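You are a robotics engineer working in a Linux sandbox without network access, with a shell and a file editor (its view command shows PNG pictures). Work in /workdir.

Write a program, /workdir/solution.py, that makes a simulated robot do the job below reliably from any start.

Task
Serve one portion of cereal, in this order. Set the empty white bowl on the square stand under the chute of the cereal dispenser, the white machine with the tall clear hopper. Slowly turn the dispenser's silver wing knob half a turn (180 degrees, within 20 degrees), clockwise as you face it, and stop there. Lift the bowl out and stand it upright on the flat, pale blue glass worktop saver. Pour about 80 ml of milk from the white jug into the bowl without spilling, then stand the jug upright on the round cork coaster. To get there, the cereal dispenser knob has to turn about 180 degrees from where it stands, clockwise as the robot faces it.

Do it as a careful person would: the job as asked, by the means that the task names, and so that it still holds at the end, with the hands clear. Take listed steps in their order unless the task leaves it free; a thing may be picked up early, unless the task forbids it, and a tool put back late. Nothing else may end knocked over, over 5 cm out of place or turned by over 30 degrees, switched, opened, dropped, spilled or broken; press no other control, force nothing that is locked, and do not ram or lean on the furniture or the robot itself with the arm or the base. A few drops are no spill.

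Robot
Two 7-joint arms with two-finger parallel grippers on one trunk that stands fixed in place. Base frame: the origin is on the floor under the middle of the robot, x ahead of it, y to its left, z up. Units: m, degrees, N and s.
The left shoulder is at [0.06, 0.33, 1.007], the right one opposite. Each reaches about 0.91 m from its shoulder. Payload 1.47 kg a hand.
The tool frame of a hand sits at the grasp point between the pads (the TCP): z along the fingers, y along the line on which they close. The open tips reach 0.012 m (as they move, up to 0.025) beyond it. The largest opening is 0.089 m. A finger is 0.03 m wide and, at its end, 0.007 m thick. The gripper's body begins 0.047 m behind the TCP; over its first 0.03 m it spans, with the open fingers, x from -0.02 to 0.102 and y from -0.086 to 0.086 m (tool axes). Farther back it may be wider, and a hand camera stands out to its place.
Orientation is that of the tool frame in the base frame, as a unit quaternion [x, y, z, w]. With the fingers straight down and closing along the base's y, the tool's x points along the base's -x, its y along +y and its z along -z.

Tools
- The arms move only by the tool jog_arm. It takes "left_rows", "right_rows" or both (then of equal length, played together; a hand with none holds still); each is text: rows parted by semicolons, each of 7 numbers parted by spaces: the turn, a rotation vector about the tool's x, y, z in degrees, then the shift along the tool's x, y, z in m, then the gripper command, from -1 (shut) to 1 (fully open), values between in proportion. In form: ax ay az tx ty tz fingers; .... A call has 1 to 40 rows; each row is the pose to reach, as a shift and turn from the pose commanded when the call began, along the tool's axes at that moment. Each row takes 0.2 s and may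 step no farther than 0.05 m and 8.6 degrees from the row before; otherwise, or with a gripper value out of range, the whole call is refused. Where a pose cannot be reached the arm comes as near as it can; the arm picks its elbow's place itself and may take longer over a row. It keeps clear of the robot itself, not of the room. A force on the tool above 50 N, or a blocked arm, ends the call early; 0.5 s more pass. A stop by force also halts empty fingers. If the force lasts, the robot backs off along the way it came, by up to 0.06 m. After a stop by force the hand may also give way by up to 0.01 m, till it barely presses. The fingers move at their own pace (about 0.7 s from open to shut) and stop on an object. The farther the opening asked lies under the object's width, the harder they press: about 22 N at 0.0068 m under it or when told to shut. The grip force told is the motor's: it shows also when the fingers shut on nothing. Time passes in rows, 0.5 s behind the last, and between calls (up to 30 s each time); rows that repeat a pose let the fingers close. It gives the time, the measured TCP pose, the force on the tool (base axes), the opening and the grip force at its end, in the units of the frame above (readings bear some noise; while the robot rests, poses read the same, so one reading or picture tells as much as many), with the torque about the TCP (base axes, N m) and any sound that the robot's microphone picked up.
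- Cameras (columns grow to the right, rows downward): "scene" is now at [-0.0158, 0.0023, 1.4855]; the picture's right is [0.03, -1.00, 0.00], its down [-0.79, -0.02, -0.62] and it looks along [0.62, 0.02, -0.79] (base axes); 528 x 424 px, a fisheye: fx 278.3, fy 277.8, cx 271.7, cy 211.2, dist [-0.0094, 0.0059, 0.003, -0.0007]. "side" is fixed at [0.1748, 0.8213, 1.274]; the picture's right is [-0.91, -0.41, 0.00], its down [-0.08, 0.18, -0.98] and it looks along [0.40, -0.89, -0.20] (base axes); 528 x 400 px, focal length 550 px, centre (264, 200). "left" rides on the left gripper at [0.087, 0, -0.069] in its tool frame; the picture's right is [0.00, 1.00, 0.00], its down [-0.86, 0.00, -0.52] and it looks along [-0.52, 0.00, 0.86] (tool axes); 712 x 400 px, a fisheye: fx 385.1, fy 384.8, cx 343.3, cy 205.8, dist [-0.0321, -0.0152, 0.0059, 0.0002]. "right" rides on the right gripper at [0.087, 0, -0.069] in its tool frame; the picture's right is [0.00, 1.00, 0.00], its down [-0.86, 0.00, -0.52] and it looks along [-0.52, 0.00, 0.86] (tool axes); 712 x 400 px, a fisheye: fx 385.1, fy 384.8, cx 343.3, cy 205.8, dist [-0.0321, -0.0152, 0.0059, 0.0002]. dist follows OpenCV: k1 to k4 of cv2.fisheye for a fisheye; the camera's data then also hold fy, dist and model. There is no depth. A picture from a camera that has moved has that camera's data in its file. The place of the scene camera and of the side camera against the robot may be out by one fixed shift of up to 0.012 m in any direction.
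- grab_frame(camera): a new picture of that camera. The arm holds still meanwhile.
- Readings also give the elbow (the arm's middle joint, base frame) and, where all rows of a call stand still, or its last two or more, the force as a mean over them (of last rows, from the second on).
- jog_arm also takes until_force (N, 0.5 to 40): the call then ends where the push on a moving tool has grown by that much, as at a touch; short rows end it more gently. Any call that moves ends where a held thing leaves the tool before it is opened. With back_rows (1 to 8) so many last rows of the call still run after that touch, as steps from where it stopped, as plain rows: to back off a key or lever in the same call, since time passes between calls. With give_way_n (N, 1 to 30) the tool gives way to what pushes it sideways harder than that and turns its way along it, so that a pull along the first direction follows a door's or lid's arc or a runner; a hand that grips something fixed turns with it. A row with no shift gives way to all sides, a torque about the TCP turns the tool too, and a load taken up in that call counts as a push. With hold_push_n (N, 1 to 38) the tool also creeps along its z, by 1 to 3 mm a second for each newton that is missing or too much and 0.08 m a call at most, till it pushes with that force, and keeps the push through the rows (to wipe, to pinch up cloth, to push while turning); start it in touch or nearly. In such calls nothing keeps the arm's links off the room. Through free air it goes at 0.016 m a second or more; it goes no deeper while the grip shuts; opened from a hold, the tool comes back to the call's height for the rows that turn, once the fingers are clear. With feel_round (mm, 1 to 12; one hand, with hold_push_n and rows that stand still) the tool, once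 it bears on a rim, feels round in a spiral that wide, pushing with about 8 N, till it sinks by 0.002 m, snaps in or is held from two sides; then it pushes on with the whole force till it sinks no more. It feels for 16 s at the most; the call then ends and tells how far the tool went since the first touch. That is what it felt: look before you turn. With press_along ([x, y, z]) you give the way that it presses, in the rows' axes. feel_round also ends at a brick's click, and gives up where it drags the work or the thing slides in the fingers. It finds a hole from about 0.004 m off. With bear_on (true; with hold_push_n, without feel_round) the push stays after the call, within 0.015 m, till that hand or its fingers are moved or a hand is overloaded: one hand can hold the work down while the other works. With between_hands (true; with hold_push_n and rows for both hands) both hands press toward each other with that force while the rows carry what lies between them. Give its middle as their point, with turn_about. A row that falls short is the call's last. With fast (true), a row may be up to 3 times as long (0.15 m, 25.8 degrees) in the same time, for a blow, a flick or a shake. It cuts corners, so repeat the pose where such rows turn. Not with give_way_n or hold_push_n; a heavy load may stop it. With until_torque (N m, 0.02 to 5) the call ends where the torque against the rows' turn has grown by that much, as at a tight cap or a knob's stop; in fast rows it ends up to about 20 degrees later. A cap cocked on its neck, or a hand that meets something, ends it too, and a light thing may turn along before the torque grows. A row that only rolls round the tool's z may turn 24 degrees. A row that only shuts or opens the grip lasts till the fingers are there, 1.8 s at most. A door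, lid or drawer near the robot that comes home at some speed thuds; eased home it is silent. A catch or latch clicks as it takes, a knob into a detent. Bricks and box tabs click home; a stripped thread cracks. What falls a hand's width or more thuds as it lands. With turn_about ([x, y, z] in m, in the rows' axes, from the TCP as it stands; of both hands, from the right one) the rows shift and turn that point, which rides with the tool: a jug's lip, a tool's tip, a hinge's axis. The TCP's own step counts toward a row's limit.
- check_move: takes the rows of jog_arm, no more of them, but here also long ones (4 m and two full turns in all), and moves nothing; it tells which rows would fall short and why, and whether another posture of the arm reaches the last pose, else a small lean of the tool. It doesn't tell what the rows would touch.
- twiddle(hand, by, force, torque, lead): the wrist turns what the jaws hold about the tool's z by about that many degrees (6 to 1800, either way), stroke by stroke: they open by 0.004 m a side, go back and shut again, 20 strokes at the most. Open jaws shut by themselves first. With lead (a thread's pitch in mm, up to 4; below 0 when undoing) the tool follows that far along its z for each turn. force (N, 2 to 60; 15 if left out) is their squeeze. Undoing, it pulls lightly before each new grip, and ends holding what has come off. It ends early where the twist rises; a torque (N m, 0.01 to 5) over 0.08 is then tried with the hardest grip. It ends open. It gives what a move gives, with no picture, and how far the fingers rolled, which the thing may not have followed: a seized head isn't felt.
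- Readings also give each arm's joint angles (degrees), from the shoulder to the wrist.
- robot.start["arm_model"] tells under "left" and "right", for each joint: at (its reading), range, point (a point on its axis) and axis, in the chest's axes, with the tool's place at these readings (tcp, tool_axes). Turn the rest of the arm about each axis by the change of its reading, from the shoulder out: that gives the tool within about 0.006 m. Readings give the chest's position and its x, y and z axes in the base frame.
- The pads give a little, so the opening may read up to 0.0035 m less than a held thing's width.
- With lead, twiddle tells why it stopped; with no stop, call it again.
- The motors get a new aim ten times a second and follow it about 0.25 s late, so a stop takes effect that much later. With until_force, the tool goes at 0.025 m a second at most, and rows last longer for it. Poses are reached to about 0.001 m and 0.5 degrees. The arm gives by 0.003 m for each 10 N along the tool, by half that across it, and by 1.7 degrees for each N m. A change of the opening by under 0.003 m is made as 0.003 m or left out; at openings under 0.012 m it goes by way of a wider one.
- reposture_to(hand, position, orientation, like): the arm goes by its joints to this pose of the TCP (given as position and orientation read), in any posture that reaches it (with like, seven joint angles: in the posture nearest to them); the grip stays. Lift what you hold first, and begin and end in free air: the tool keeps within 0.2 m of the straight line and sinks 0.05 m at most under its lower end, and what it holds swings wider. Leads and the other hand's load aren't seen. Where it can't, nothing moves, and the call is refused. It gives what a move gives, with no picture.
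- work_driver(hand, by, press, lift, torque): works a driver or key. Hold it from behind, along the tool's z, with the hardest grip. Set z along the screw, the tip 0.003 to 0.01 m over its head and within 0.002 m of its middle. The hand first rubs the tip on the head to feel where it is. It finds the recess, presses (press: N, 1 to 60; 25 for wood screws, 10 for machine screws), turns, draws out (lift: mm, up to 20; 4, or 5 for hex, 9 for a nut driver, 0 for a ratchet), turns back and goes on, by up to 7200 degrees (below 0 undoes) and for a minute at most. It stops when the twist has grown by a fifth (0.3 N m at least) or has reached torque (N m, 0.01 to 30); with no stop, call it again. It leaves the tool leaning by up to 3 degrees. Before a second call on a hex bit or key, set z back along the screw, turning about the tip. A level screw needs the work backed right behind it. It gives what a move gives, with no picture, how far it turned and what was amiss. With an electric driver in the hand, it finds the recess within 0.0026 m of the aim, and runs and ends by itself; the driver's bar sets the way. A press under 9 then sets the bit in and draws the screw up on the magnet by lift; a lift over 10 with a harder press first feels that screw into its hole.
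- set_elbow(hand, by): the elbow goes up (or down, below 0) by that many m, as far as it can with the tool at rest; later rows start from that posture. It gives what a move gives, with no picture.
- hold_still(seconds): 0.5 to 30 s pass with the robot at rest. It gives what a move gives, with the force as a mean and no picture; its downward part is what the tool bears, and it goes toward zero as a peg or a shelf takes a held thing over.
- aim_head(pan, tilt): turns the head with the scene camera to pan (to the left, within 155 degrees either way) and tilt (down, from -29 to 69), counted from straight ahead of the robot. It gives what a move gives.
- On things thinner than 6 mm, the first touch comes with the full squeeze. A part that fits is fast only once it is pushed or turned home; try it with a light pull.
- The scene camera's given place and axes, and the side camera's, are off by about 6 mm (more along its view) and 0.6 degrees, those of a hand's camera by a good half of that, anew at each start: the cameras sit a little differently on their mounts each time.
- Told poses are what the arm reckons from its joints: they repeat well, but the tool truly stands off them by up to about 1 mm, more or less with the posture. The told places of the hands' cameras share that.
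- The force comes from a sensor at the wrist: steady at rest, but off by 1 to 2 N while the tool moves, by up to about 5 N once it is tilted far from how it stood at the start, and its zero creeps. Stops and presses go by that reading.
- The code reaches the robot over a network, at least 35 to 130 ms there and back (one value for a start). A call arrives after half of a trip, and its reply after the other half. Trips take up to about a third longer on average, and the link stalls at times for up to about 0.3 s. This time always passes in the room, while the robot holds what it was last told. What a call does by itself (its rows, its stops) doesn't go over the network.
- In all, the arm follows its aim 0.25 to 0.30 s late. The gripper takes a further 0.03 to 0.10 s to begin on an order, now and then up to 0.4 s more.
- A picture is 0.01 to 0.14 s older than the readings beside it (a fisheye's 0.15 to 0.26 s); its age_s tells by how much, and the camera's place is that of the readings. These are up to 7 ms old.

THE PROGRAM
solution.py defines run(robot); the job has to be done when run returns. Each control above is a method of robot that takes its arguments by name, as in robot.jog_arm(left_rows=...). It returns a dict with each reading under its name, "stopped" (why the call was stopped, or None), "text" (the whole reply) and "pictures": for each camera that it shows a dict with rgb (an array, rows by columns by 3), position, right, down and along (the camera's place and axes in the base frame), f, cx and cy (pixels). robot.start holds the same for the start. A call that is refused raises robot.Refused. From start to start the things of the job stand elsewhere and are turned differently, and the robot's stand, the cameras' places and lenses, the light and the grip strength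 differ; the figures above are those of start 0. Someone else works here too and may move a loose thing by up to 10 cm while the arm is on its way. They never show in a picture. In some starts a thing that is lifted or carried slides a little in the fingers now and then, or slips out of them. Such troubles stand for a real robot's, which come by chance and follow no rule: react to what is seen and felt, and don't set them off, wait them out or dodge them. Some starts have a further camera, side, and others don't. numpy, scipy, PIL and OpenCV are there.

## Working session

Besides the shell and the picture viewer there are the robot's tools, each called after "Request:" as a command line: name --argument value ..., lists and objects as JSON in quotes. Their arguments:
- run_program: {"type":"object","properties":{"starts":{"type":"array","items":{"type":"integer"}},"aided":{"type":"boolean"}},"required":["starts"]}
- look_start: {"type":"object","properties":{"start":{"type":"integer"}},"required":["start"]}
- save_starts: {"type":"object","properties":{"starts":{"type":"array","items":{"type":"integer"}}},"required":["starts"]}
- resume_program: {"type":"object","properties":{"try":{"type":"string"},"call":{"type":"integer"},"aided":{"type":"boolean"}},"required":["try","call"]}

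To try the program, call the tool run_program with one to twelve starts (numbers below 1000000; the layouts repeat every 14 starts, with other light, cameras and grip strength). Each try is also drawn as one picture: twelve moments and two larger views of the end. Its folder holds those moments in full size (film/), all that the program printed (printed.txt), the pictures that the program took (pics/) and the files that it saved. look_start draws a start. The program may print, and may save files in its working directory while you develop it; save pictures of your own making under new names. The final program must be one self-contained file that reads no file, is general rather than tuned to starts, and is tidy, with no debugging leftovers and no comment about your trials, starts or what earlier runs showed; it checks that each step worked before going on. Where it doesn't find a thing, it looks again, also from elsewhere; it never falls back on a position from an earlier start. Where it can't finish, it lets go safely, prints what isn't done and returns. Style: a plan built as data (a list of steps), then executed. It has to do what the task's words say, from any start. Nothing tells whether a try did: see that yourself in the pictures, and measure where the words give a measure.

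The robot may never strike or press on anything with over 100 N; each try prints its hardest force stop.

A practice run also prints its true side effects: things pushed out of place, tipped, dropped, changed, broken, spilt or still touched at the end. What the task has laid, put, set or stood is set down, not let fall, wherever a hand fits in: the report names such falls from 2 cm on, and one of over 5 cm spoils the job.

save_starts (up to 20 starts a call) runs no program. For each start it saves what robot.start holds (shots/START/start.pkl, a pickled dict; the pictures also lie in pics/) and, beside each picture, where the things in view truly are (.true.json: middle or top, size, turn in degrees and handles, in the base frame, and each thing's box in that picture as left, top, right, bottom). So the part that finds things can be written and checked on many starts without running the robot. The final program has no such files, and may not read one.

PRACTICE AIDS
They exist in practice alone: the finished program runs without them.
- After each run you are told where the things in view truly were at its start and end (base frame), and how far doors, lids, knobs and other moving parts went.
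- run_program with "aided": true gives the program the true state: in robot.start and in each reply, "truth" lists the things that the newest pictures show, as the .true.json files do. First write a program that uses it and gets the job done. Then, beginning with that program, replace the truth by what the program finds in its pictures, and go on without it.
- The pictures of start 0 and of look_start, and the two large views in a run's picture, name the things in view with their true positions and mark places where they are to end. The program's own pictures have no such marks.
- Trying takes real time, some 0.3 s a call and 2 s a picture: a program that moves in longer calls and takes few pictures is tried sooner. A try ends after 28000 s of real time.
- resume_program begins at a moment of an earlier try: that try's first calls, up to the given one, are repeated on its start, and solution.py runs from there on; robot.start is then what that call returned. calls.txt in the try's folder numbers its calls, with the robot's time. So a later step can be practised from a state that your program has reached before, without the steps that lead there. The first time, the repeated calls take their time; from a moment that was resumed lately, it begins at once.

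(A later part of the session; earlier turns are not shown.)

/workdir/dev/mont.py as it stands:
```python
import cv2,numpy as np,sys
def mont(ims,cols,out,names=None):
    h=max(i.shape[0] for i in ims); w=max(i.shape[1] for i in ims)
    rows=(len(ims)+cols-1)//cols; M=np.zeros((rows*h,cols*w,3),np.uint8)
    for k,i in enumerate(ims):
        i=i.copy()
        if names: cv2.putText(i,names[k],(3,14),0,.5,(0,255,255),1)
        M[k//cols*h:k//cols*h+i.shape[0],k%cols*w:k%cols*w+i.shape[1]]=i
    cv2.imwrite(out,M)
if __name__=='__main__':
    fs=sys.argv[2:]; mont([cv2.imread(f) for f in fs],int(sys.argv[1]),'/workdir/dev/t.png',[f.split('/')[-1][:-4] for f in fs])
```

```bash
cd /workdir && cat src/b_vision.py
```

```text
# ---------------------------------------------------------------- seeing

Sighting = namedtuple("Sighting", "pose support seen")   # shares of the outline: on an edge, in view


class View:
    """A picture, its camera, and a mask of the pixels that nothing known covers."""

    def __init__(self, picture, mount_error=np.eye(4)):
        told = shift(picture["position"])
        axes = np.column_stack([picture["right"], picture["down"], picture["along"]])
        told[:3, :3] = Rotation.from_matrix(axes).as_matrix()
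        self.camera = told @ mount_error
        self.focal = np.array([picture["f"], picture.get("fy", picture["f"])])
        self.centre = np.array([picture["cx"], picture["cy"]])
        self.dist = picture.get("dist")
        rgb = np.asarray(picture["rgb"], np.float32)
        self.light = rgb.mean(axis=2)
        self.warmth = cv2.GaussianBlur((rgb[..., 0] - rgb[..., 2]) / (rgb[..., 0] + rgb[..., 2] + 30), (0, 0), 0.8)
        self.free = np.zeros(self.light.shape, np.uint8)
        self.free[3:-3, 3:-3] = 1

    def pixels(self, points):
        local = (points - self.camera[:3, 3]) @ self.camera[:3, :3]
        radius = np.hypot(local[..., 0], local[..., 1]) + 1e-12
        angle = np.arctan2(radius, local[..., 2])
        if self.dist is None:
            spread = np.tan(np.minimum(angle, 1.5))
        else:
            spread = angle * np.polyval([*self.dist[::-1], 1.0], np.minimum(angle, 1.4) ** 2)
        return self.centre + self.focal * local[..., :2] * (spread / radius)[..., None]

    def is_free(self, uv):
        return lookup(self.free, uv) > 0

    def hull(self, points):
        """The closed outline of a convex part as points in space, and its flat picture."""
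        rays = points - self.camera[:3, 3]
        ahead = unit(unit(rays).mean(axis=0))
        across = unit(np.cross(ahead, (0.3, 0.5, 0.81)))
        axes = np.column_stack([across, np.cross(ahead, across)])
        flat = rays @ axes / np.maximum(rays @ ahead, 1e-4)[:, None]
        order = cv2.convexHull((flat * 1000).astype(np.float32), returnPoints=False)[:, 0]
        order = np.append(order, order[0])
        return points[order], flat[order]

    def rim(self, points, spacing):
        """Points along a convex part's outline, about spacing pixels apart, with their tangents."""
        corners, flat = self.hull(points)
        along = np.append(0, np.cumsum(np.linalg.norm(np.diff(flat, axis=0), axis=1) + 1e-9))
        count = int(np.clip(along[-1] * self.focal[0] / spacing, 8, 400))
        at = (np.arange(count) + 0.5) * along[-1] / count
        leg = np.searchsorted(along, at) - 1
        legs = corners[leg + 1] - corners[leg]
        return corners[leg] + legs * ((at - along[leg]) / np.diff(along)[leg])[:, None], unit(legs)

    def cover(self, parts, pose=np.eye(4), grow=0):
        """Mask of the pixels that these parts fill."""
        mask = np.zeros_like(self.free)
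        for part in parts:
            points = moved(pose, part)
            if (unit(points - self.camera[:3, 3]) @ self.camera[:3, 2]).min() > -0.3:
                uv = self.pixels(self.rim(points, 6)[0])
                cv2.fillPoly(mask, [np.round(uv).astype(np.int32)], 1)
        return cv2.dilate(mask, np.ones((2 * grow + 1,) * 2, np.uint8))

    def hide(self, parts, pose=np.eye(4), grow=4):
        self.free &= 1 - self.cover(parts, pose, grow)

    def outline(self, parts, pose, spacing=4, blockers=()):
        """Points of a shape's outer outline and their outward normals in the picture."""
        rims = [self.rim(moved(pose, part), spacing) for part in parts]
        polygons = [self.pixels(points).astype(np.float32) for points, _ in rims]
        polygons += [self.pixels(self.rim(moved(pose, part), spacing)[0]).astype(np.float32) for part in blockers]
        kept_points, kept_normals = [], []
        for i, (points, tangents) in enumerate(rims):
            uv = polygons[i].astype(float)
            normals = unit(self.pixels(points + 1e-4 * tangents) - self.pixels(points))[:, ::-1] * (1, -1)
            normals *= np.sign(np.sum(normals * (uv - uv.mean(axis=0))))
            keep = np.ones(len(uv), bool)
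            for j, polygon in enumerate(polygons):
                if j != i:
                    probes = uv + 1.5 * normals
                    near = np.all((probes > polygon.min(axis=0)) & (probes < polygon.max(axis=0)), axis=1)
                    for k in np.flatnonzero(near & keep):
                        keep[k] = cv2.pointPolygonTest(polygon, tuple(probes[k]), False) < 0
            kept_points.append(points[keep])
            kept_normals.append(normals[keep])
        return np.vstack(kept_points), np.vstack(kept_normals)


def lookup(image, uv):
    u = np.clip(np.rint(uv[..., 0]), 0, image.shape[1] - 1).astype(int)
    v = np.clip(np.rint(uv[..., 1]), 0, image.shape[0] - 1).astype(int)
    return image[v, u]


def smooth_lookup(image, uv):
    return map_coordinates(image, [uv[..., 1], uv[..., 0]], order=1, mode="nearest")


# How a thing stands out from what lies round it: (lighter, darker, warmer, cooler).
WHITE, CORK, GLASS, BLACK = (1, 0.35, 2.5, 0), (0.4, 0.2, 2.5, 0), (1, 0, 0, 1.5), (0, 1, 0, 0)
Look = namedtuple("Look", "parts blockers tone")
LOOKS = {"bowl": Look(BOWL, [], WHITE), "jug": Look(JUG, [], WHITE),
         "saver": Look(SAVER, [], GLASS), "coaster": Look(COASTER, [], CORK),
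         "dispenser": Look([STAND], [COLUMN, HOUSING, WING, HOPPER], WHITE)}


def contrast(tone, lighter, warmer):
    return (np.maximum(tone[0] * lighter, -tone[1] * lighter)
            + np.maximum(tone[2] * warmer, -tone[3] * warmer))


def find_edges(view, uv, normals, reach, tone):
    """For each outline point, the offset along its normal to the best edge and that edge's strength."""
    steps = np.arange(-reach - 2, reach + 2.01, 0.5)
    lines = uv[:, None] + steps[:, None] * normals[:, None]
    light = smooth_lookup(view.light, lines)
    fall = -gaussian_filter1d(light, 1.6, order=1) * 6 / (light.max(axis=1, keepdims=True) + 10)
    cooling = -gaussian_filter1d(smooth_lookup(view.warmth, lines), 1.6, order=1) * 6
    response = contrast(tone, fall, cooling)
    peaks = np.zeros_like(response)
    inner = response[:, 1:-1]
    peaks[:, 1:-1] = inner * ((inner >= response[:, :-2]) & (inner >= response[:, 2:]))
    peaks *= (np.abs(steps) <= reach) * view.is_free(lines)
    best = np.clip(np.argmax(peaks * np.exp(-0.5 * (steps / reach) ** 2), axis=1), 1, len(steps) - 2)
    rows = np.arange(len(uv))
    a, b, c = (response[rows, best + k] for k in (-1, 0, 1))
    offsets = steps[best] + 0.25 * np.clip((c - a) / np.maximum(2 * b - a - c, 1e-6), -1, 1)
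    return offsets, peaks[rows, best]


def fit(view, look, guess, slack, reaches=(8, 6, 4, 3, 2, 2)):
    """Settle a shape's outline onto the picture's edges.

    slack says how far the pose is likely to be off, in its three shifts and three turns.
    """
    slack = np.asarray(slack, float)
    axes = np.diag(slack)[slack > 0]
    change = np.zeros(len(axes))
    for reach in (*reaches, None):
        pose = nudged(guess, change @ axes)
        points, normals = view.outline(look.parts, pose, blockers=look.blockers)
        uv = view.pixels(points)
        shown = view.is_free(uv)
        if shown.sum() < 10:
            return Sighting(pose, 0.0, 0.0)
        points, normals, uv = points[shown], normals[shown], uv[shown]
        offsets, strength = find_edges(view, uv, normals, reach or 2, look.tone)
        weight = np.clip(strength / 0.25, 0, 1)
        if reach is None:
            return Sighting(pose, float(np.mean(weight * (np.abs(offsets) < 1.5))), float(shown.mean()))
        own = moved(inverse(pose), points)
        slopes = np.column_stack([
            np.sum((view.pixels(moved(nudged(pose, 0.01 * axis), own)) - uv) * normals, axis=1) / 0.01
            for axis in axes])
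        step = np.zeros(len(axes))
        for _ in range(5):
            trust = 0.5 * weight / (1 + ((offsets - slopes @ step) / (0.3 * reach)) ** 2)
            step = np.linalg.solve(slopes.T @ (trust[:, None] * slopes) + np.eye(len(axes)),
                                   slopes.T @ (trust * offsets) - change)
        change += step


class Scorer:
    """Rates how well an outline, shifted about on the worktop, lies on blurred edges."""

    def __init__(self, view, look, blur):
        self.view, self.look = view, look
        light = np.log(cv2.GaussianBlur(view.light, (0, 0), blur) + 15)
        warmth = cv2.GaussianBlur(view.warmth, (0, 0), blur)
        self.slopes = np.dstack([*np.gradient(light)[::-1], *np.gradient(warmth)[::-1]]) * -2.5 * (blur + 0.5)

    def rate(self, pose, offsets, spacing):
        points, normals = self.view.outline(self.look.parts, pose, spacing, self.look.blockers)
        if len(points) < 6:
            return np.zeros(len(offsets))
        uv = self.view.pixels(points + offsets[:, None])
        slopes, shown = lookup(self.slopes, uv), self.view.is_free(uv)
        tangents = normals[:, ::-1] * (1, -1)
        across = contrast(self.look.tone, (slopes[..., :2] * normals).sum(-1), (slopes[..., 2:] * normals).sum(-1))
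        askew = np.abs((slopes[..., :2] * tangents).sum(-1))
        merit = np.maximum(across - askew, 0)
        return (merit / (merit + 0.3) * shown).sum(axis=1) / (shown.sum(axis=1) + 0.15 * len(points) + 3)


def search(view, look, guesses, span, keep=3):
    """The likeliest poses within span of any of the guesses."""
    distance = np.linalg.norm(np.mean([place_of(g) for g in guesses], axis=0) - view.camera[:3, 3])
    blur = float(np.clip(0.0025 * view.focal[0] / distance, 1.2, 4))
    step = 1.4 * blur * distance / view.focal[0]
    grid = np.arange(-np.ceil(span / step), np.ceil(span / step) + 1) * step
    offsets = block(grid, grid, (0,))
    scorer = Scorer(view, look, blur)
    rated = []
    for guess in guesses:
        scores = scorer.rate(guess, offsets, 2.5 * blur)
        for _ in range(keep):
            best = np.argmax(scores)
            rated.append((scores[best], shift(offsets[best]) @ guess))
            scores[np.linalg.norm(offsets - offsets[best], axis=1) < 0.02] = 0
    chosen = []
    for _, pose in sorted(rated, key=lambda entry: -entry[0]):
        if all(apart(pose, other) > 0.02 for other in chosen):
            chosen.append(pose)
    return chosen[:keep]
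```

```bash
cd /workdir && cat src/d_arms.py; cat dev/lib.py; cat dev/m.sh
```

```text
# ---------------------------------------------------------------- room and reach

def edge_points(part, spacing=0.014):
    """Corners of a convex part and points along its edges."""
    hull = ConvexHull(part)
    points = [part[hull.vertices]]
    for face, neighbours in enumerate(hull.neighbors):
        for corner, other in enumerate(neighbours):
            if face < other and hull.equations[face, :3] @ hull.equations[other, :3] < 0.9:
                a, b = part[np.delete(hull.simplices[face], corner)]
                points.append(np.linspace(a, b, int(np.linalg.norm(b - a) / spacing) + 2)[1:-1])
    return np.vstack(points)


def hand_points(opening):
    parts = [PALM, PALM_BOX, HAND_CAMERA, lathe([(0.046, -0.16), (0.05, -0.29)], count=8)]
    return np.vstack([edge_points(part) for part in parts] + [edge_points(part, 1) for part in finger_parts(opening)])


BULK = {"bowl": [lathe([(BOWL_FOOT + 0.01, 0), (0.066, 0.033), (0.077, BOWL_HEIGHT)], count=16)],
        "jug": [np.vstack([lathe([(0.034, 0), (0.039, JUG_HEIGHT)], count=12), LIP]),
                block((0.03, 0.081), (-0.006, 0.006), (0.018, 0.092))],
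        "dispenser": [COLUMN, HOUSING, WING, HOPPER, lathe([(0.025, 0), (0.025, 0.014)], count=8)[:, ::-1] + KNOB + 0.016 * X]}
SUPPORTS = {"dispenser": [STAND], "saver": SAVER, "coaster": [lathe([(0.048, 0), (0.048, COASTER_TOP)], count=8)]}
# Keep-out zones for the wall and the rest of the kitchen's things, behind and beyond the work place.
KEEP_OUT = {"dispenser": [block((0.28, 1), (-2, 2), (0, 1)), block((0.135, 0.3), (-0.09, 0.09), (0, 0.2))],
            "saver": [block((0.17, 0.3), (-0.3, 0.3), (0, 0.2)), block((-0.07, 0.3), (-0.7, -0.31), (0, 0.26))]}
COUNTER = block((0.38, 1.2), (-2, 2), (0, WORKTOP))


class Obstacles:
    """Convex parts in the base frame; tells how far points keep from them."""

    def __init__(self, parts):
        self.parts = [(np.unique(ConvexHull(part).equations.round(6), axis=0).astype(np.float32),
                       part.min(axis=0) - 0.12, part.max(axis=0) + 0.12) for part in parts]

    def gap(self, points):
        flat = points.reshape(-1, 3).astype(np.float32)
        gaps = np.full(len(flat), 0.12, np.float32)
        for planes, low, high in self.parts:
            near = np.flatnonzero(np.all((flat > low) & (flat < high), axis=1))
            depth = (planes[:, :3] @ flat[near].T + planes[:, 3:]).max(axis=0, initial=-1)
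            gaps[near] = np.minimum(gaps[near], depth)
        return gaps.reshape(points.shape[:-1])

    def sweep(self, poses, points):
        """The least gap of these points at each of the poses."""
        placed = points.astype(np.float32) @ poses[..., :3, :3].swapaxes(-1, -2).astype(np.float32)
        return self.gap(placed + poses[..., None, :3, 3].astype(np.float32)).min(axis=-1)


def subdivided(routes, count):
    """Routes (route, waypoint, 4, 4) with each leg cut into count steps."""
    a, b = routes[:, :-1], routes[:, 1:]
    share = np.arange(1, count + 1)[:, None] / count
    turns = Rotation.from_matrix((a[..., :3, :3].swapaxes(-1, -2) @ b[..., :3, :3]).reshape(-1, 3, 3)).as_rotvec()
    steps = Rotation.from_rotvec((turns[:, None] * share).reshape(-1, 3)).as_matrix()
    poses = np.repeat(a[:, :, None], count, axis=2)
    poses[..., :3, :3] = poses[..., :3, :3] @ steps.reshape(*poses.shape[:3], 3, 3)
    poses[..., :3, 3] += (b - a)[:, :, None, :3, 3] * share
    return np.concatenate([routes[:, :1], poses.reshape(len(routes), -1, 4, 4)], axis=1)


class Linkage:
    """An arm's kinematics, for many postures at once."""

    LINK_RADIUS = 0.06

    def __init__(self, model, chest):
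        self.zero = np.array(model["at"], float)
        self.low, self.high = np.array(model["range"], float).T
        self.points = moved(chest, np.array(model["point"], float))
        self.axes = unit(np.array(model["axis"], float) @ chest[:3, :3].T)
        tool = shift(model["tcp"])
        tool[:3, :3] = Rotation.from_matrix(np.array(model["tool_axes"]).T).as_matrix()
        self.tool = chest @ tool

    def forward(self, postures):
        """Tool poses, joint points and joint axes."""
        link = np.tile(np.eye(4), (len(postures), 1, 1))
        points, axes = [], []
        for point, axis, angles in zip(self.points, self.axes, np.radians(postures - self.zero).T):
            points.append(link[:, :3, :3] @ point + link[:, :3, 3])
            axes.append(link[:, :3, :3] @ axis)
            cross = np.cross(np.eye(3), axis)
            turn = np.zeros_like(link)
            turn[:, :3, :3] = np.sin(angles)[:, None, None] * cross + (1 - np.cos(angles))[:, None, None] * cross @ cross
            turn[:, :3, 3] = -turn[:, :3, :3] @ point
            link = link + link @ turn
        return link @ self.tool, np.stack(points, axis=1), np.stack(axes, axis=1)

    def solve(self, targets, postures, rounds, tidy=0.0):
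        """Postures near the given ones that reach the targets, and by how much they miss.

        tidy draws the elbow up while the tool stays.
        """
        for done in range(rounds + 1):
            tools, points, axes = self.forward(postures)
            twist = np.cross(tools[:, :3, :3], targets[:, :3, :3], axis=1).sum(axis=2) / 2
            angle = np.arctan2(np.linalg.norm(twist, axis=1), ((tools * targets)[:, :3, :3].sum(axis=(1, 2)) - 1) / 2)
            miss = np.hstack([(targets - tools)[:, :3, 3], 0.3 * unit(twist) * angle[:, None]])
            if done == rounds:
                return postures, np.linalg.norm(miss, axis=1)
            slopes = np.concatenate([np.cross(axes, tools[:, None, :3, 3] - points), 0.3 * axes], axis=2)
            wish = np.zeros_like(postures)
            if tidy and done < rounds - 3:
                wish[:, :3] = tidy * np.cross(axes[:, :3], points[:, 3:4] - points[:, :3])[..., 2]
                miss -= np.einsum("njk,nj->nk", slopes, wish)
            gram = slopes.swapaxes(1, 2) @ slopes + 1e-4 * np.eye(6)
            step = np.degrees(wish + (slopes @ np.linalg.solve(gram, miss[..., None]))[..., 0])
            step /= np.maximum(1, np.abs(step).max(axis=1, keepdims=True) / 25)
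            postures = np.clip(postures + step, self.low, self.high)

    def seeds(self, target):
        """Elbow-up postures towards the target, with the wrist wound in different ways."""
        ahead = self.axes[0, 2] * bearing(place_of(target) - self.points[0])
        return np.array([(ahead, 10, 0, 110, forearm, 50, roll)
                         for forearm in (-100, 0, 100) for roll in (-120, 0, 120)], float)

    def margin(self, postures):
        """Degrees to the nearest joint limit or to the stretched elbow."""
        ends = np.minimum(postures - self.low, self.high - postures).min(axis=-1)
        return np.minimum(ends, postures[..., 3] - 22)

    def bones(self, postures):
        """Points along the middle of upper arm and forearm."""
        tools, points, _ = self.forward(postures)
        wrist = tools[:, :3, 3] - 0.247 * tools[:, :3, 2]
        chain = np.stack([points[:, 1], points[:, 3], points[:, 4], wrist], axis=1)
        return np.concatenate([np.linspace(chain[:, i], chain[:, i + 1], n, axis=1)
                               for i, n in enumerate((4, 7, 2))], axis=1)

    def follow(self, paths, postures, obstacles):
        """Run along paths (path, pose, 4, 4) from the postures; gives each one's cost, or infinity."""
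        margin, gap = self.margin(postures), np.full(len(paths), np.inf)
        lurch, travel = np.zeros(len(paths)), np.zeros(len(paths))
        for before, targets in zip(paths.swapaxes(0, 1), paths.swapaxes(0, 1)[1:]):
            following, miss = self.solve(targets, postures, 4, tidy=0.1)
            change = np.abs(following - postures).max(axis=1)
            stride = np.linalg.norm((targets - before)[:, :3] * (40, 40, 40, 250), axis=(1, 2))
            lurch, travel = np.maximum(lurch, change / (stride + 3)), travel + change
            margin = np.minimum(margin, np.where(miss < 0.003, self.margin(following), -1))
            gap = np.minimum(gap, obstacles.gap(self.bones(following)).min(axis=1) - self.LINK_RADIUS)
            postures = following
        cost = 0.5 * np.maximum(30 - margin, 0) + 3 * lurch + 0.01 * travel + 400 * np.maximum(0.03 - gap, 0)
        return np.where((margin > 4) & (gap > 0.005), cost, np.inf)


# ---------------------------------------------------------------- moving

class Arm:
    """One arm with its gripper and its camera."""

    def __init__(self, robot, readings, side):
        self.robot, self.readings, self.side = robot, readings, side
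        self.sign = 1 if side == "left" else -1
        chest = shift(readings["chest position"])
        chest[:3, :3] = np.array(readings["chest axes"]).T
        self.linkage = Linkage(readings["arm_model"][side], chest)
        self.asked_opening = OPEN
        self.mount_error = np.eye(4)
        self.load = None                 # name of the thing in the fingers
        self.hold = np.eye(4)            # its pose in the tool frame

    def reading(self, name):
        return self.readings[f"{self.side}_{name}"]

    @property
    def pose(self):
        pose = shift(self.reading("position"))
        pose[:3, :3] = Rotation.from_quat(self.reading("orientation")).as_matrix()
        return pose

    @property
    def posture(self):
        return np.array(self.reading("joint angles"), float)

    @property
    def opening(self):
        return self.reading("grip_width")

    def call(self, control, **arguments):
        try:
            reply = getattr(self.robot, control)(**arguments)
        except self.robot.Refused as refusal:
            raise Trouble(f"{control} was refused: {refusal}") from None
        self.readings.update(reply)
        return reply

    def rows(self, poses):
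        start, fingers = self.pose, np.clip(2 * self.asked_opening / OPEN - 1, -1, 1)
        rows = [(*turn_between(start, pose), *place_of(inverse(start) @ pose), fingers) for pose in poses]
        return {f"{self.side}_rows": "; ".join(" ".join(f"{value:.5f}" for value in row) for row in rows)}

    def jog(self, poses, **options):
        """Play these poses, 0.2 s each. Gives why the arm stopped early, or None."""
        while poses:
            start = self.pose
            batch = list(itertools.takewhile(lambda pose: np.linalg.norm(turn_between(start, pose)) < 170, poses[:40]))
            stopped = self.call("jog_arm", **self.rows(batch), **options)["stopped"]
            if stopped:
                return stopped
            poses = poses[len(batch):]
        return None

    def move(self, waypoints, speed=0.15, rate=35, **options):
        """Go along straight legs through the waypoints, starting and stopping gently."""
        fine = [self.pose] + between([self.pose, *waypoints], speed * 0.05, rate * 0.05)
        marks = [0, 1, 3, 6, *range(10, len(fine) - 7, 4), *(len(fine) - 1 - k for k in (6, 3, 1, 0))]
        stopped = self.jog([fine[i] for i in sorted(set(marks)) if 0 < i < len(fine)], **options)
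        if stopped:
            raise Trouble(f"the {self.side} arm {stopped}")
        if (np.linalg.norm(place_of(self.pose) - place_of(fine[-1])) > 0.007
                or np.linalg.norm(turn_between(self.pose, fine[-1])) > 3):
            raise Trouble(f"the {self.side} arm fell short of its goal")

    def fingers(self, opening):
        self.asked_opening = opening
        self.jog([self.pose])

    def can_follow(self, waypoints):
        return "fall short" not in self.call("check_move", **self.rows(waypoints))["text"]

    def reposture(self, posture, pose):
        reply = self.call("reposture_to", hand=self.side, position=place_of(pose).tolist(),
                          orientation=Rotation.from_matrix(pose[:3, :3]).as_quat().tolist(), like=posture.tolist())
        if reply["stopped"]:
            raise Trouble(f"the {self.side} arm {reply['stopped']}")

    def swing(self, posture, pose):
        """Go to the posture by the joints, in hops short enough to keep near that line."""
        hops = int(np.ceil(np.abs(posture - self.posture).max() / 90))
        for via in np.linspace(self.posture, posture, hops + 1)[1:-1]:
            self.reposture(via, self.linkage.forward(via[None])[0][0])
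        self.reposture(posture, pose)

    def parts(self):
        """Convex parts of the arm and its hand, in the base frame."""
        bones = self.linkage.bones(self.posture[None])[0]
        hand = [PALM, PALM_BOX, HAND_CAMERA, rod((0, 0, -0.17), (0, 0, -0.25), 0.055), *finger_parts(self.opening)]
        return ([rod(a, b, 0.075) for a, b in zip(bones[::3], bones[3::3])]
                + [moved(self.pose, part) for part in hand])
import glob,json,pickle,sys,time,os
for f in sorted(glob.glob('/workdir/src/*.py')): exec(compile(open(f).read(),f,'exec'))
np.set_printoptions(precision=4,suppress=True,linewidth=170)
from mont import mont
def loadpic(path):
    c=json.load(open(path+'.json'))
    c={k:(np.array(v) if isinstance(v,list) else v) for k,v in c.items()}
    c['rgb']=cv2.imread(path+'.png')[:,:,::-1].copy(); return c
def true_poses(things):
    T={}
    for t in things:
        n=t['name']
        if n=='cereal bowl': T['bowl']=upright([*t['centre'][:2],t['centre'][2]-.0285])
        if n=='milk jug': T['jug']=upright([*t['centre'][:2],t['centre'][2]-.05],t['yaw'])@shift([-.0215,0,0])
        if n=='cork coaster': T['coaster']=upright([*t['centre'][:2],.905])
        if n=='glass worktop saver': T['saver']=upright([*t['centre'][:2],.905],t['yaw']+90)
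        if n=='cereal dispenser stand': T['dispenser']=upright([*t['top'][:2],.905],t['yaw']+90)
    return T
def start_truth(s):
    L=[]
    for f in glob.glob(f'/workdir/shots/{s%14}/pics/*.true.json')+glob.glob(f'/workdir/shots/{s%14+14}/pics/*.true.json'): L+=json.load(open(f))['things']
    return true_poses(L)
def tool_from_cam(pic):
    C=View(pic).camera
    M=shift([.087,0,-.069]); M[:3,:3]=np.array([[0,1,0],[-.856,0,-.517],[-.517,0,.856]]).T
    return C@inverse(M)
def draw(pic,view,items,s=2,crop=None):
    im=cv2.resize(pic['rgb'][:,:,::-1],None,fx=s,fy=s,interpolation=cv2.INTER_CUBIC)
    allp=[]
    for look,pose in items:
        p,n=view.outline(look.parts,pose,blockers=look.blockers); uv=view.pixels(p); fr=view.is_free(uv); allp.append(uv)
        for a,f in zip((uv+.5)*s-.5,fr): cv2.circle(im,tuple(np.round(a*8).astype(int).tolist()),8,(0,0,255) if f else (255,128,0),-1,cv2.LINE_AA,3)
    if crop:
        a=np.vstack(allp); lo=np.maximum(a.min(0)-crop,0)*s; hi=(a.max(0)+crop)*s
        im=im[int(lo[1]):int(hi[1]),int(lo[0]):int(hi[0])]
    return im
#!/bin/bash
# usage: m.sh cols scale files
c=$1; s=$2; shift; shift
python3 /workdir/dev/mont.py $c "$@" && python3 -c "
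import cv2; i=cv2.imread('/workdir/dev/t.png'); cv2.imwrite('/workdir/dev/t.png',cv2.resize(i,None,fx=$s,fy=$s,interpolation=cv2.INTER_AREA))"
```

```bash
cd /workdir && cat dev/base.py; cat dev/e3.py dev/e4.py dev/e5.py; cat dev/lay.py; python3 dev/lay.py
```

```text
import numpy as np, cv2, pickle, json, time
from scipy.spatial.transform import Rotation as Rot, Slerp
np.set_printoptions(precision=4,suppress=True,linewidth=150)
UP=np.array([0,0,1.])
def unit(v):
    v=np.asarray(v,float); return v/np.linalg.norm(v)
def heading(deg):
    a=np.radians(deg); return np.array([np.cos(a),np.sin(a),0.])
def turn(axis,deg): return Rot.from_rotvec(unit(axis)*np.radians(deg)).as_matrix()
def frame(z,x):
    z=unit(z); x=unit(np.asarray(x,float)-z*np.dot(x,z)); return np.column_stack([x,np.cross(z,x),z])
def project(cam,P):
    d=np.asarray(P,float)-cam['position']
    x,y,z=d@cam['right'],d@cam['down'],d@cam['along']
    if 'dist' in cam:
        r=np.hypot(x,y)+1e-12; t=np.arctan2(r,z); k=cam['dist']; t2=t*t
        s=t*(1+t2*(k[0]+t2*(k[1]+t2*(k[2]+t2*k[3]))))/r
    else: s=1/z
    return np.stack([cam['cx']+cam['f']*x*s,cam['cy']+cam.get('fy',cam['f'])*y*s],-1)
def rays(cam,uv):
    uv=np.asarray(uv,float)
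    x=(uv[...,0]-cam['cx'])/cam['f']; y=(uv[...,1]-cam['cy'])/cam.get('fy',cam['f'])
    r=np.hypot(x,y)+1e-12
    if 'dist' in cam:
        k=cam['dist']; t=r.copy()
        for _ in range(10):
            t2=t*t; t=r/(1+t2*(k[0]+t2*(k[1]+t2*(k[2]+t2*k[3]))))
    else: t=np.arctan(r)
    s=np.sin(t)/r
    return (x*s)[...,None]*cam['right']+(y*s)[...,None]*cam['down']+np.cos(t)[...,None]*cam['along']
def on_plane(cam,uv,z,n=UP):
    d=rays(cam,uv); return cam['position']+d*((z-cam['position']@n)/(d@n))[...,None]
def loadpic(path):
    c=json.load(open(path+'.json'))
    c={k:(np.array(v) if isinstance(v,list) else v) for k,v in c.items()}
    c['rgb']=cv2.imread(path+'.png')[:,:,::-1].copy(); return c
def fk(model,q):
    R=np.eye(3); t=np.zeros(3); pts=[]; axs=[]
    for p,a,q0,qi in zip(model['point'],model['axis'],model['at'],q):
        p=np.array(p); pts.append(R@p+t); axs.append(R@unit(a))
        Q=turn(a,qi-q0); t=R@(p-Q@p)+t; R=R@Q
    off=np.array([0,0,1.007])
    return R@np.array(model['tcp'])+t+off, R@np.array(model['tool_axes']).T, np.array(pts)+off, np.array(axs)
class Bot:
    def __init__(s,robot):
        s.r=robot; s.last=dict(robot.start); s.grip={h:(1.0 if robot.start[h+'_grasp_force']<1 else -1.0) for h in('left','right')}; s.n=0
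    def note(s,rep):
        s.last.update(rep); return rep
    def pose(s,h):
        return np.array(s.last[h+'_position']),Rot.from_quat(s.last[h+'_orientation']).as_matrix()
    def path(s,h,ways,v=0.2,w=40,**kw):
        p0,R0=s.pose(h); p,R=p0,R0; seq=[]
        for p1,R1 in ways:
            p1=np.asarray(p1,float); rv=Rot.from_matrix(R.T@R1).as_rotvec()
            n=max(1,int(np.ceil(max(np.linalg.norm(p1-p)/(v*.2),np.degrees(np.linalg.norm(rv))/(w*.2)))))
            for i in range(1,n+1): seq.append((p+(p1-p)*i/n,R@Rot.from_rotvec(rv*i/n).as_matrix()))
            p,R=p1,R1
        while seq:
            p0,R0=s.pose(h); rows=[]
            while seq and len(rows)<40:
                p,R=seq[0]; rv=np.degrees(Rot.from_matrix(R0.T@R).as_rotvec())
                if np.linalg.norm(rv)>150: break
                seq.pop(0); rows.append(' '.join('%.5f'%x for x in [*rv,*(R0.T@(p-p0)),s.grip[h]]))
            rep=s.note(s.r.jog_arm(**{h+'_rows':';'.join(rows)},**kw))
            if rep['stopped']: print('STOP',rep['stopped']); break
        p,R=s.pose(h)
        print(h,'t',rep['clock'],'at',p,'err %.4f %.1f'%(np.linalg.norm(p-p1),np.degrees(Rot.from_matrix(R.T@R1).magnitude())),'q',rep[h+'_joint angles'],'F',rep[h+'_wrist_force'],rep[h+'_wrist_torque'],'w',rep[h+'_grip_width'])
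        return rep
    def go(s,h,p,R=None,**kw): return s.path(h,[(p,s.pose(h)[1] if R is None else R)],**kw)
    def jaws(s,h,width):
        s.grip[h]=float(np.clip(width/0.089*2-1,-1,1))
        rep=s.note(s.r.jog_arm(**{h+'_rows':'0 0 0 0 0 0 %.4f'%s.grip[h]}))
        print(h,'jaws',rep[h+'_grip_width'],rep[h+'_grasp_force'],'F',rep[h+'_wrist_force'],rep[h+'_wrist_torque']); return rep
    def pic(s,c):
        return s.note(s.r.grab_frame(camera=c))['pictures'][c]
    def weigh(s,h,t=1.):
        rep=s.note(s.r.hold_still(seconds=t)); print('weigh',rep['clock'],rep[h+'_wrist_force'],rep[h+'_wrist_torque']); return rep
    def thing(s,name):
        return [t for t in s.last['truth'] if t['name']==name][0]
def look_at(target,campos,xhint):
    # tool pose putting the hand camera at campos looking at target
    a=unit(np.asarray(target)-campos); C=frame(a,xhint)
    R=C@turn([0,1,0],31.1)
    return np.asarray(campos)-R@np.array([.087,0,-.069]),R
def ik(model,p,R,q0,rest=None,it=60):
    q=np.array(q0,float); lo,hi=np.array(model['range']).T
    for _ in range(it):
        t,Q,pts,axs=fk(model,q)
        e=np.r_[p-t,0.3*Rot.from_matrix(R@Q.T).as_rotvec()]
        J=np.vstack([np.cross(axs,t-pts).T,0.3*axs.T])
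        Ji=J.T@np.linalg.inv(J@J.T+1e-4*np.eye(6)); dq=Ji@e
        if rest is not None: dq+=0.2*(np.eye(7)-Ji@J)@np.radians(np.array(rest)-q)
        dq*=min(1,0.3/(np.abs(dq).max()+1e-9))
        q=np.clip(q+np.degrees(dq),lo+3,hi-3)
    return q,np.linalg.norm(e)
def hand(head,pitch,roll=0):
    z=heading(head)*np.cos(np.radians(pitch))-UP*np.sin(np.radians(pitch))
    x=heading(head)*np.sin(np.radians(pitch))+UP*np.cos(np.radians(pitch))
    return frame(z,x)@turn(UP,roll)
def repost(b,h,p,R,like):
    q,e=ik(b.r.start['arm_model'][h] if 'arm_model' in b.r.start else MODEL[h],np.array(p,float),R,like,like)
    rep=b.note(b.r.reposture_to(hand=h,position=[float(x) for x in p],orientation=Rot.from_matrix(R).as_quat().tolist(),like=q.tolist()))
    print('repost',h,rep['clock'],q.round(),e,rep[h+'_joint angles'],rep[h+'_position'],rep['stopped'])
def bowl_grip(c,zfoot,az,lean=32,side=1,depth=0.008):
    o=heading(az); z=-(o*np.sin(np.radians(lean))+UP*np.cos(np.radians(lean)))
    rim=np.array([c[0],c[1],zfoot+0.057])+o*0.0735
    return rim+z*depth, frame(z,side*np.cross(UP,o))
def show(b,*names):
    for t in b.last.get('truth',[]):
        if any(n in t['name'] for n in names): print('   ',{k:v for k,v in t.items() if k not in('box','size','handles','axis','pivot','moves','shut_open')})
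MODEL={'left': {'at': [61.94, -19.13, -22.75, 88.2, -7.68, 109.36, -142.18], 'range': [[-175.0, 175.0], [-116.0, 118.0], [-175.0, 175.0], [-3.0, 181.0], [-175.0, 175.0], [-95.0, 178.0], [-175.0, 175.0]], 'point': [[0.06, 0.33, 0.0], [0.06, 0.33, 0.0], [0.0148, 0.4147, 0.2768], [0.0543, 0.3839, 0.2927], [0.296, 0.2099, 0.4787], [0.296, 0.2099, 0.4787], [0.3561, 0.1633, 0.3818]], 'axis': [[0.0, 0.0, -1.0], [0.8824, 0.4705, 0.0], [0.1541, -0.2891, -0.9448], [0.6419, 0.7563, -0.1267], [-0.746, 0.5775, -0.3317], [0.6124, 0.7906, -0.0007], [0.0003, 0.0007, 1.0]], 'slides': [False, False, False, False, False, False, False], 'tcp': [0.356, 0.1632, 0.232], 'tool_axes': [[-1.0, -0.001, 0.0003], [-0.001, 1.0, -0.0007], [-0.0003, -0.0007, -1.0]]}, 'right': {'at': [55.0, -12.41, -17.65, 82.2, -4.07, 109.65, -143.59], 'range': [[-175.0, 175.0], [-116.0, 118.0], [-175.0, 175.0], [-3.0, 181.0], [-175.0, 175.0], [-95.0, 178.0], [-175.0, 175.0]], 'point': [[0.06, -0.33, 0.0], [0.06, -0.33, 0.0], [0.0239, -0.3816, 0.2862], [0.0649, -0.3507, 0.2969], [0.3069, -0.1789, 0.4846], [0.3069, -0.1789, 0.4846], [0.3682, -0.134, 0.3876]], 'axis': [[0.0, 0.0, 1.0], [-0.8191, 0.5736, 0.0], [-0.1233, -0.1761, 0.9766], [-0.6107, 0.7891, 0.0652], [0.7582, 0.5591, 0.3355], [-0.593, 0.8052, -0.0017], [0.0003, -0.0019, -1.0]], 'slides': [False, False, False, False, False, False, False], 'tcp': [0.3682, -0.1343, 0.2378], 'tool_axes': [[-1.0, 0.0007, -0.0003], [0.0007, 1.0, -0.0019], [0.0003, -0.0019, -1.0]]}}
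def run(robot):
    b=Bot(robot)
    b.note(robot.aim_head(pan=0,tilt=40))
    b.go('left',[0.35,0.4,1.25])
    J=np.array([.5063,.0345,.905+.076])
    R=hand(3,65)
    repost(b,'right',[.42,-.05,1.15],R,[50,0,0,90,0,70,40])
    b.go('right',J-R[:,2]*.08,R); b.pic('right')
    b.go('right',J,R,v=.06); b.pic('right'); print(b.weigh('right',3)['right_mean force'])
    b.jaws('right',0)
    b.go('right',J+UP*.018,v=.04); print(b.weigh('right',3)['right_mean force']); b.pic('right'); show(b,'jug')
    K=np.array([.62,-.47,.91+.076]); R2=hand(30,65)
    b.path('right',[([.52,-.1,J[2]+.018],R),(K+UP*.013,R2)],v=.1); b.pic('right'); show(b,'jug')
    b.go('right',K-UP*.01,until_force=3,v=.02); b.jaws('right',.089); b.pic('right'); show(b,'jug')
    b.go('right',K-R2[:,2]*.1,v=.1); b.go('right',[.45,-.45,1.2])
    # bowl
    p,R=bowl_grip([.741,.258],.905,130)
    repost(b,'left',p-R[:,2]*.15,R,[20,20,0,90,30,70,-140]); b.pic('left')
    b.jaws('left',.035); b.go('left',p-R[:,2]*.06); b.pic('left')
    b.go('left',p,v=.05); b.pic('left'); b.weigh('left',2); b.jaws('left',0); b.pic('left'); show(b,'bowl')
    b.go('left',p+UP*.022,v=.04); b.weigh('left',2); b.pic('left'); b.pic('side'); show(b,'bowl')
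    p1,R1=bowl_grip([.70,.17],.927,110); p2,R2=bowl_grip([.70,.02],.916,110)
    b.path('left',[(p1,R1),(p2+UP*.011,R2)],v=.08); b.pic('side'); show(b,'bowl')
    b.go('left',p2-UP*.01,until_force=3,v=.02); b.jaws('left',.03); b.pic('left'); show(b,'bowl')
    b.go('left',p2-R2[:,2]*.04,v=.05); b.go('left',p2-R2[:,2]*.04+heading(110)*.08); b.go('left',[.48,.2,1.12])
    # knob
    H=hand(0,0)
    repost(b,'left',[.5,.1,1.1],H,[20,14,19,116,-131,55,140])
    b.go('left',[.56,.02,1.064],H); b.pic('left'); b.jaws('left',.04)
    b.go('left',[.637,.02,1.064],H,v=.05); b.pic('left'); b.weigh('left'); b.jaws('left',0); b.pic('left')
    for k in range(1,5):
        b.go('left',[.637,.02,1.064],hand(0,0,45*k),w=15); b.pic('side'); show(b,'knob','bowl','cereal d')
    b.jaws('left',.04); b.pic('left'); b.go('left',[.55,.02,1.064],v=.08); b.pic('left'); b.pic('scene'); print(b.last['truth'])
def run(robot):
    b=Bot(robot)
    b.go('left',[.5,.2,1.15]); b.pic('scene')
    b.go('left',[.42,.3,1.2])
    p,R=bowl_grip([.698,.018],.916,-115,27,-1)
    repost(b,'right',[.55,-.2,1.15],R,[20,20,0,90,-30,70,-140])
    b.jaws('right',.03); b.go('right',p-R[:,2]*.05+heading(-115)*.05);b.go('right',p-R[:,2]*.05); b.pic('right')
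    b.go('right',p,v=.05); b.weigh('right',2); b.jaws('right',0); 
    b.go('right',p+UP*.012,v=.04); b.weigh('right',2); b.pic('right'); show(b,'bowl')
    p1,R1=bowl_grip([.69,-.12],.928,-115,27,-1); p2,R2=bowl_grip([.69,-.30],.91,-160,27,-1)
    b.path('right',[(p1,R1),(p2+UP*.011,R2)],v=.08,w=20); b.pic('right'); show(b,'bowl')
    b.go('right',p2-UP*.01,until_force=2,v=.02); b.jaws('right',.025); 
    b.go('right',p2-R2[:,2]*.06,v=.05);b.pic('right'); show(b,'bowl'); b.go('right',[.5,-.38,1.15]); b.jaws('right',.089)
    # jug
    J=np.array([.64,-.474,.91+.055])-heading(-13)*.0215; R=hand(22,15); J-=heading(22)*.004
    repost(b,'right',[.48,-.5,1.12],R,[-14,-7,-22,143,94,47,-131])
    b.go('right',J-R[:,2]*.09); b.pic('right')
    b.go('right',J,v=.05); b.pic('right'); print(b.weigh('right',3)['right_mean force']); b.jaws('right',0)
    b.go('right',J+UP*.015,v=.04); print(b.weigh('right',3)['right_mean force']); b.pic('right'); show(b,'jug')
    A=J+heading(22)*.004; lip=A+heading(77)*.045+UP*.045; off=R.T@(J-lip)
    def pose(L,tilt,head=90):
        Q=turn(heading(head+90),tilt)@turn(UP,head-77)@R; return np.array(L)+Q@off,Q
    b.go('right',J+UP*.06,v=.06)
    b.path('right',[pose([.69,-.38,1.07],0),pose([.69,-.34,1.05],20),pose([.69,-.325,1.03],35)],v=.06,w=15)
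    print(b.weigh('right',3)['right_mean force']); b.pic('right'); b.pic('side'); print(b.last['truth'])
def run(robot):
    b=Bot(robot)
    J=np.array([.64,-.474,.91+.055])-heading(-13)*.0215; R=hand(22,15); J-=heading(22)*.004
    A=J+heading(22)*.004; lip=A+heading(77)*.045+UP*.045; off=R.T@(J-lip)
    def pose(L,tilt,head=90):
        Q=turn(heading(head+90),tilt)@turn(UP,head-77)@R; return np.array(L)+Q@off,Q
    for t in (42,48,52,56,60,64,68,72):
        b.path('right',[pose([.69,-.325,np.interp(t,[35,50,70],[1.03,1.022,1.005])],t)],v=.06,w=6)
        b.pic('right')
        print('TILT',t,[b.weigh('right',2)['right_mean force'][2] for _ in range(2)]); show(b,'jug','bowl')
    b.path('right',[pose([.69,-.325,1.022],50),pose([.69,-.325,1.03],35)],v=.06,w=15)
    print(b.weigh('right',3)['right_mean force']); b.pic('right')
    b.path('right',[pose([.69,-.34,1.05],20),pose([.69,-.38,1.07],0)],v=.06,w=15); b.pic('right')
    b.go('right',J+UP*.06,R,v=.06); b.go('right',J+UP*.015,v=.04); print(b.weigh('right',3)['right_mean force']); b.pic('right')
import json,pickle,glob,sys
for s in map(int,sys.argv[1:]):
    d=pickle.load(open(f'shots/{s}/start.pkl','rb'))
    T={}
    for f in glob.glob(f'shots/{s}/pics/*.true.json'):
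        for t in json.load(open(f))['things']: T[t['name']]=t
    print('==',s,list(d['pictures']),d['left_position'],d['right_position'],d['head pan, tilt'],d['chest position'])
    for n,t in T.items():
        print('   ',n,{k:v for k,v in t.items() if k not in('name','box','moves','tilt','shut_open')})
```

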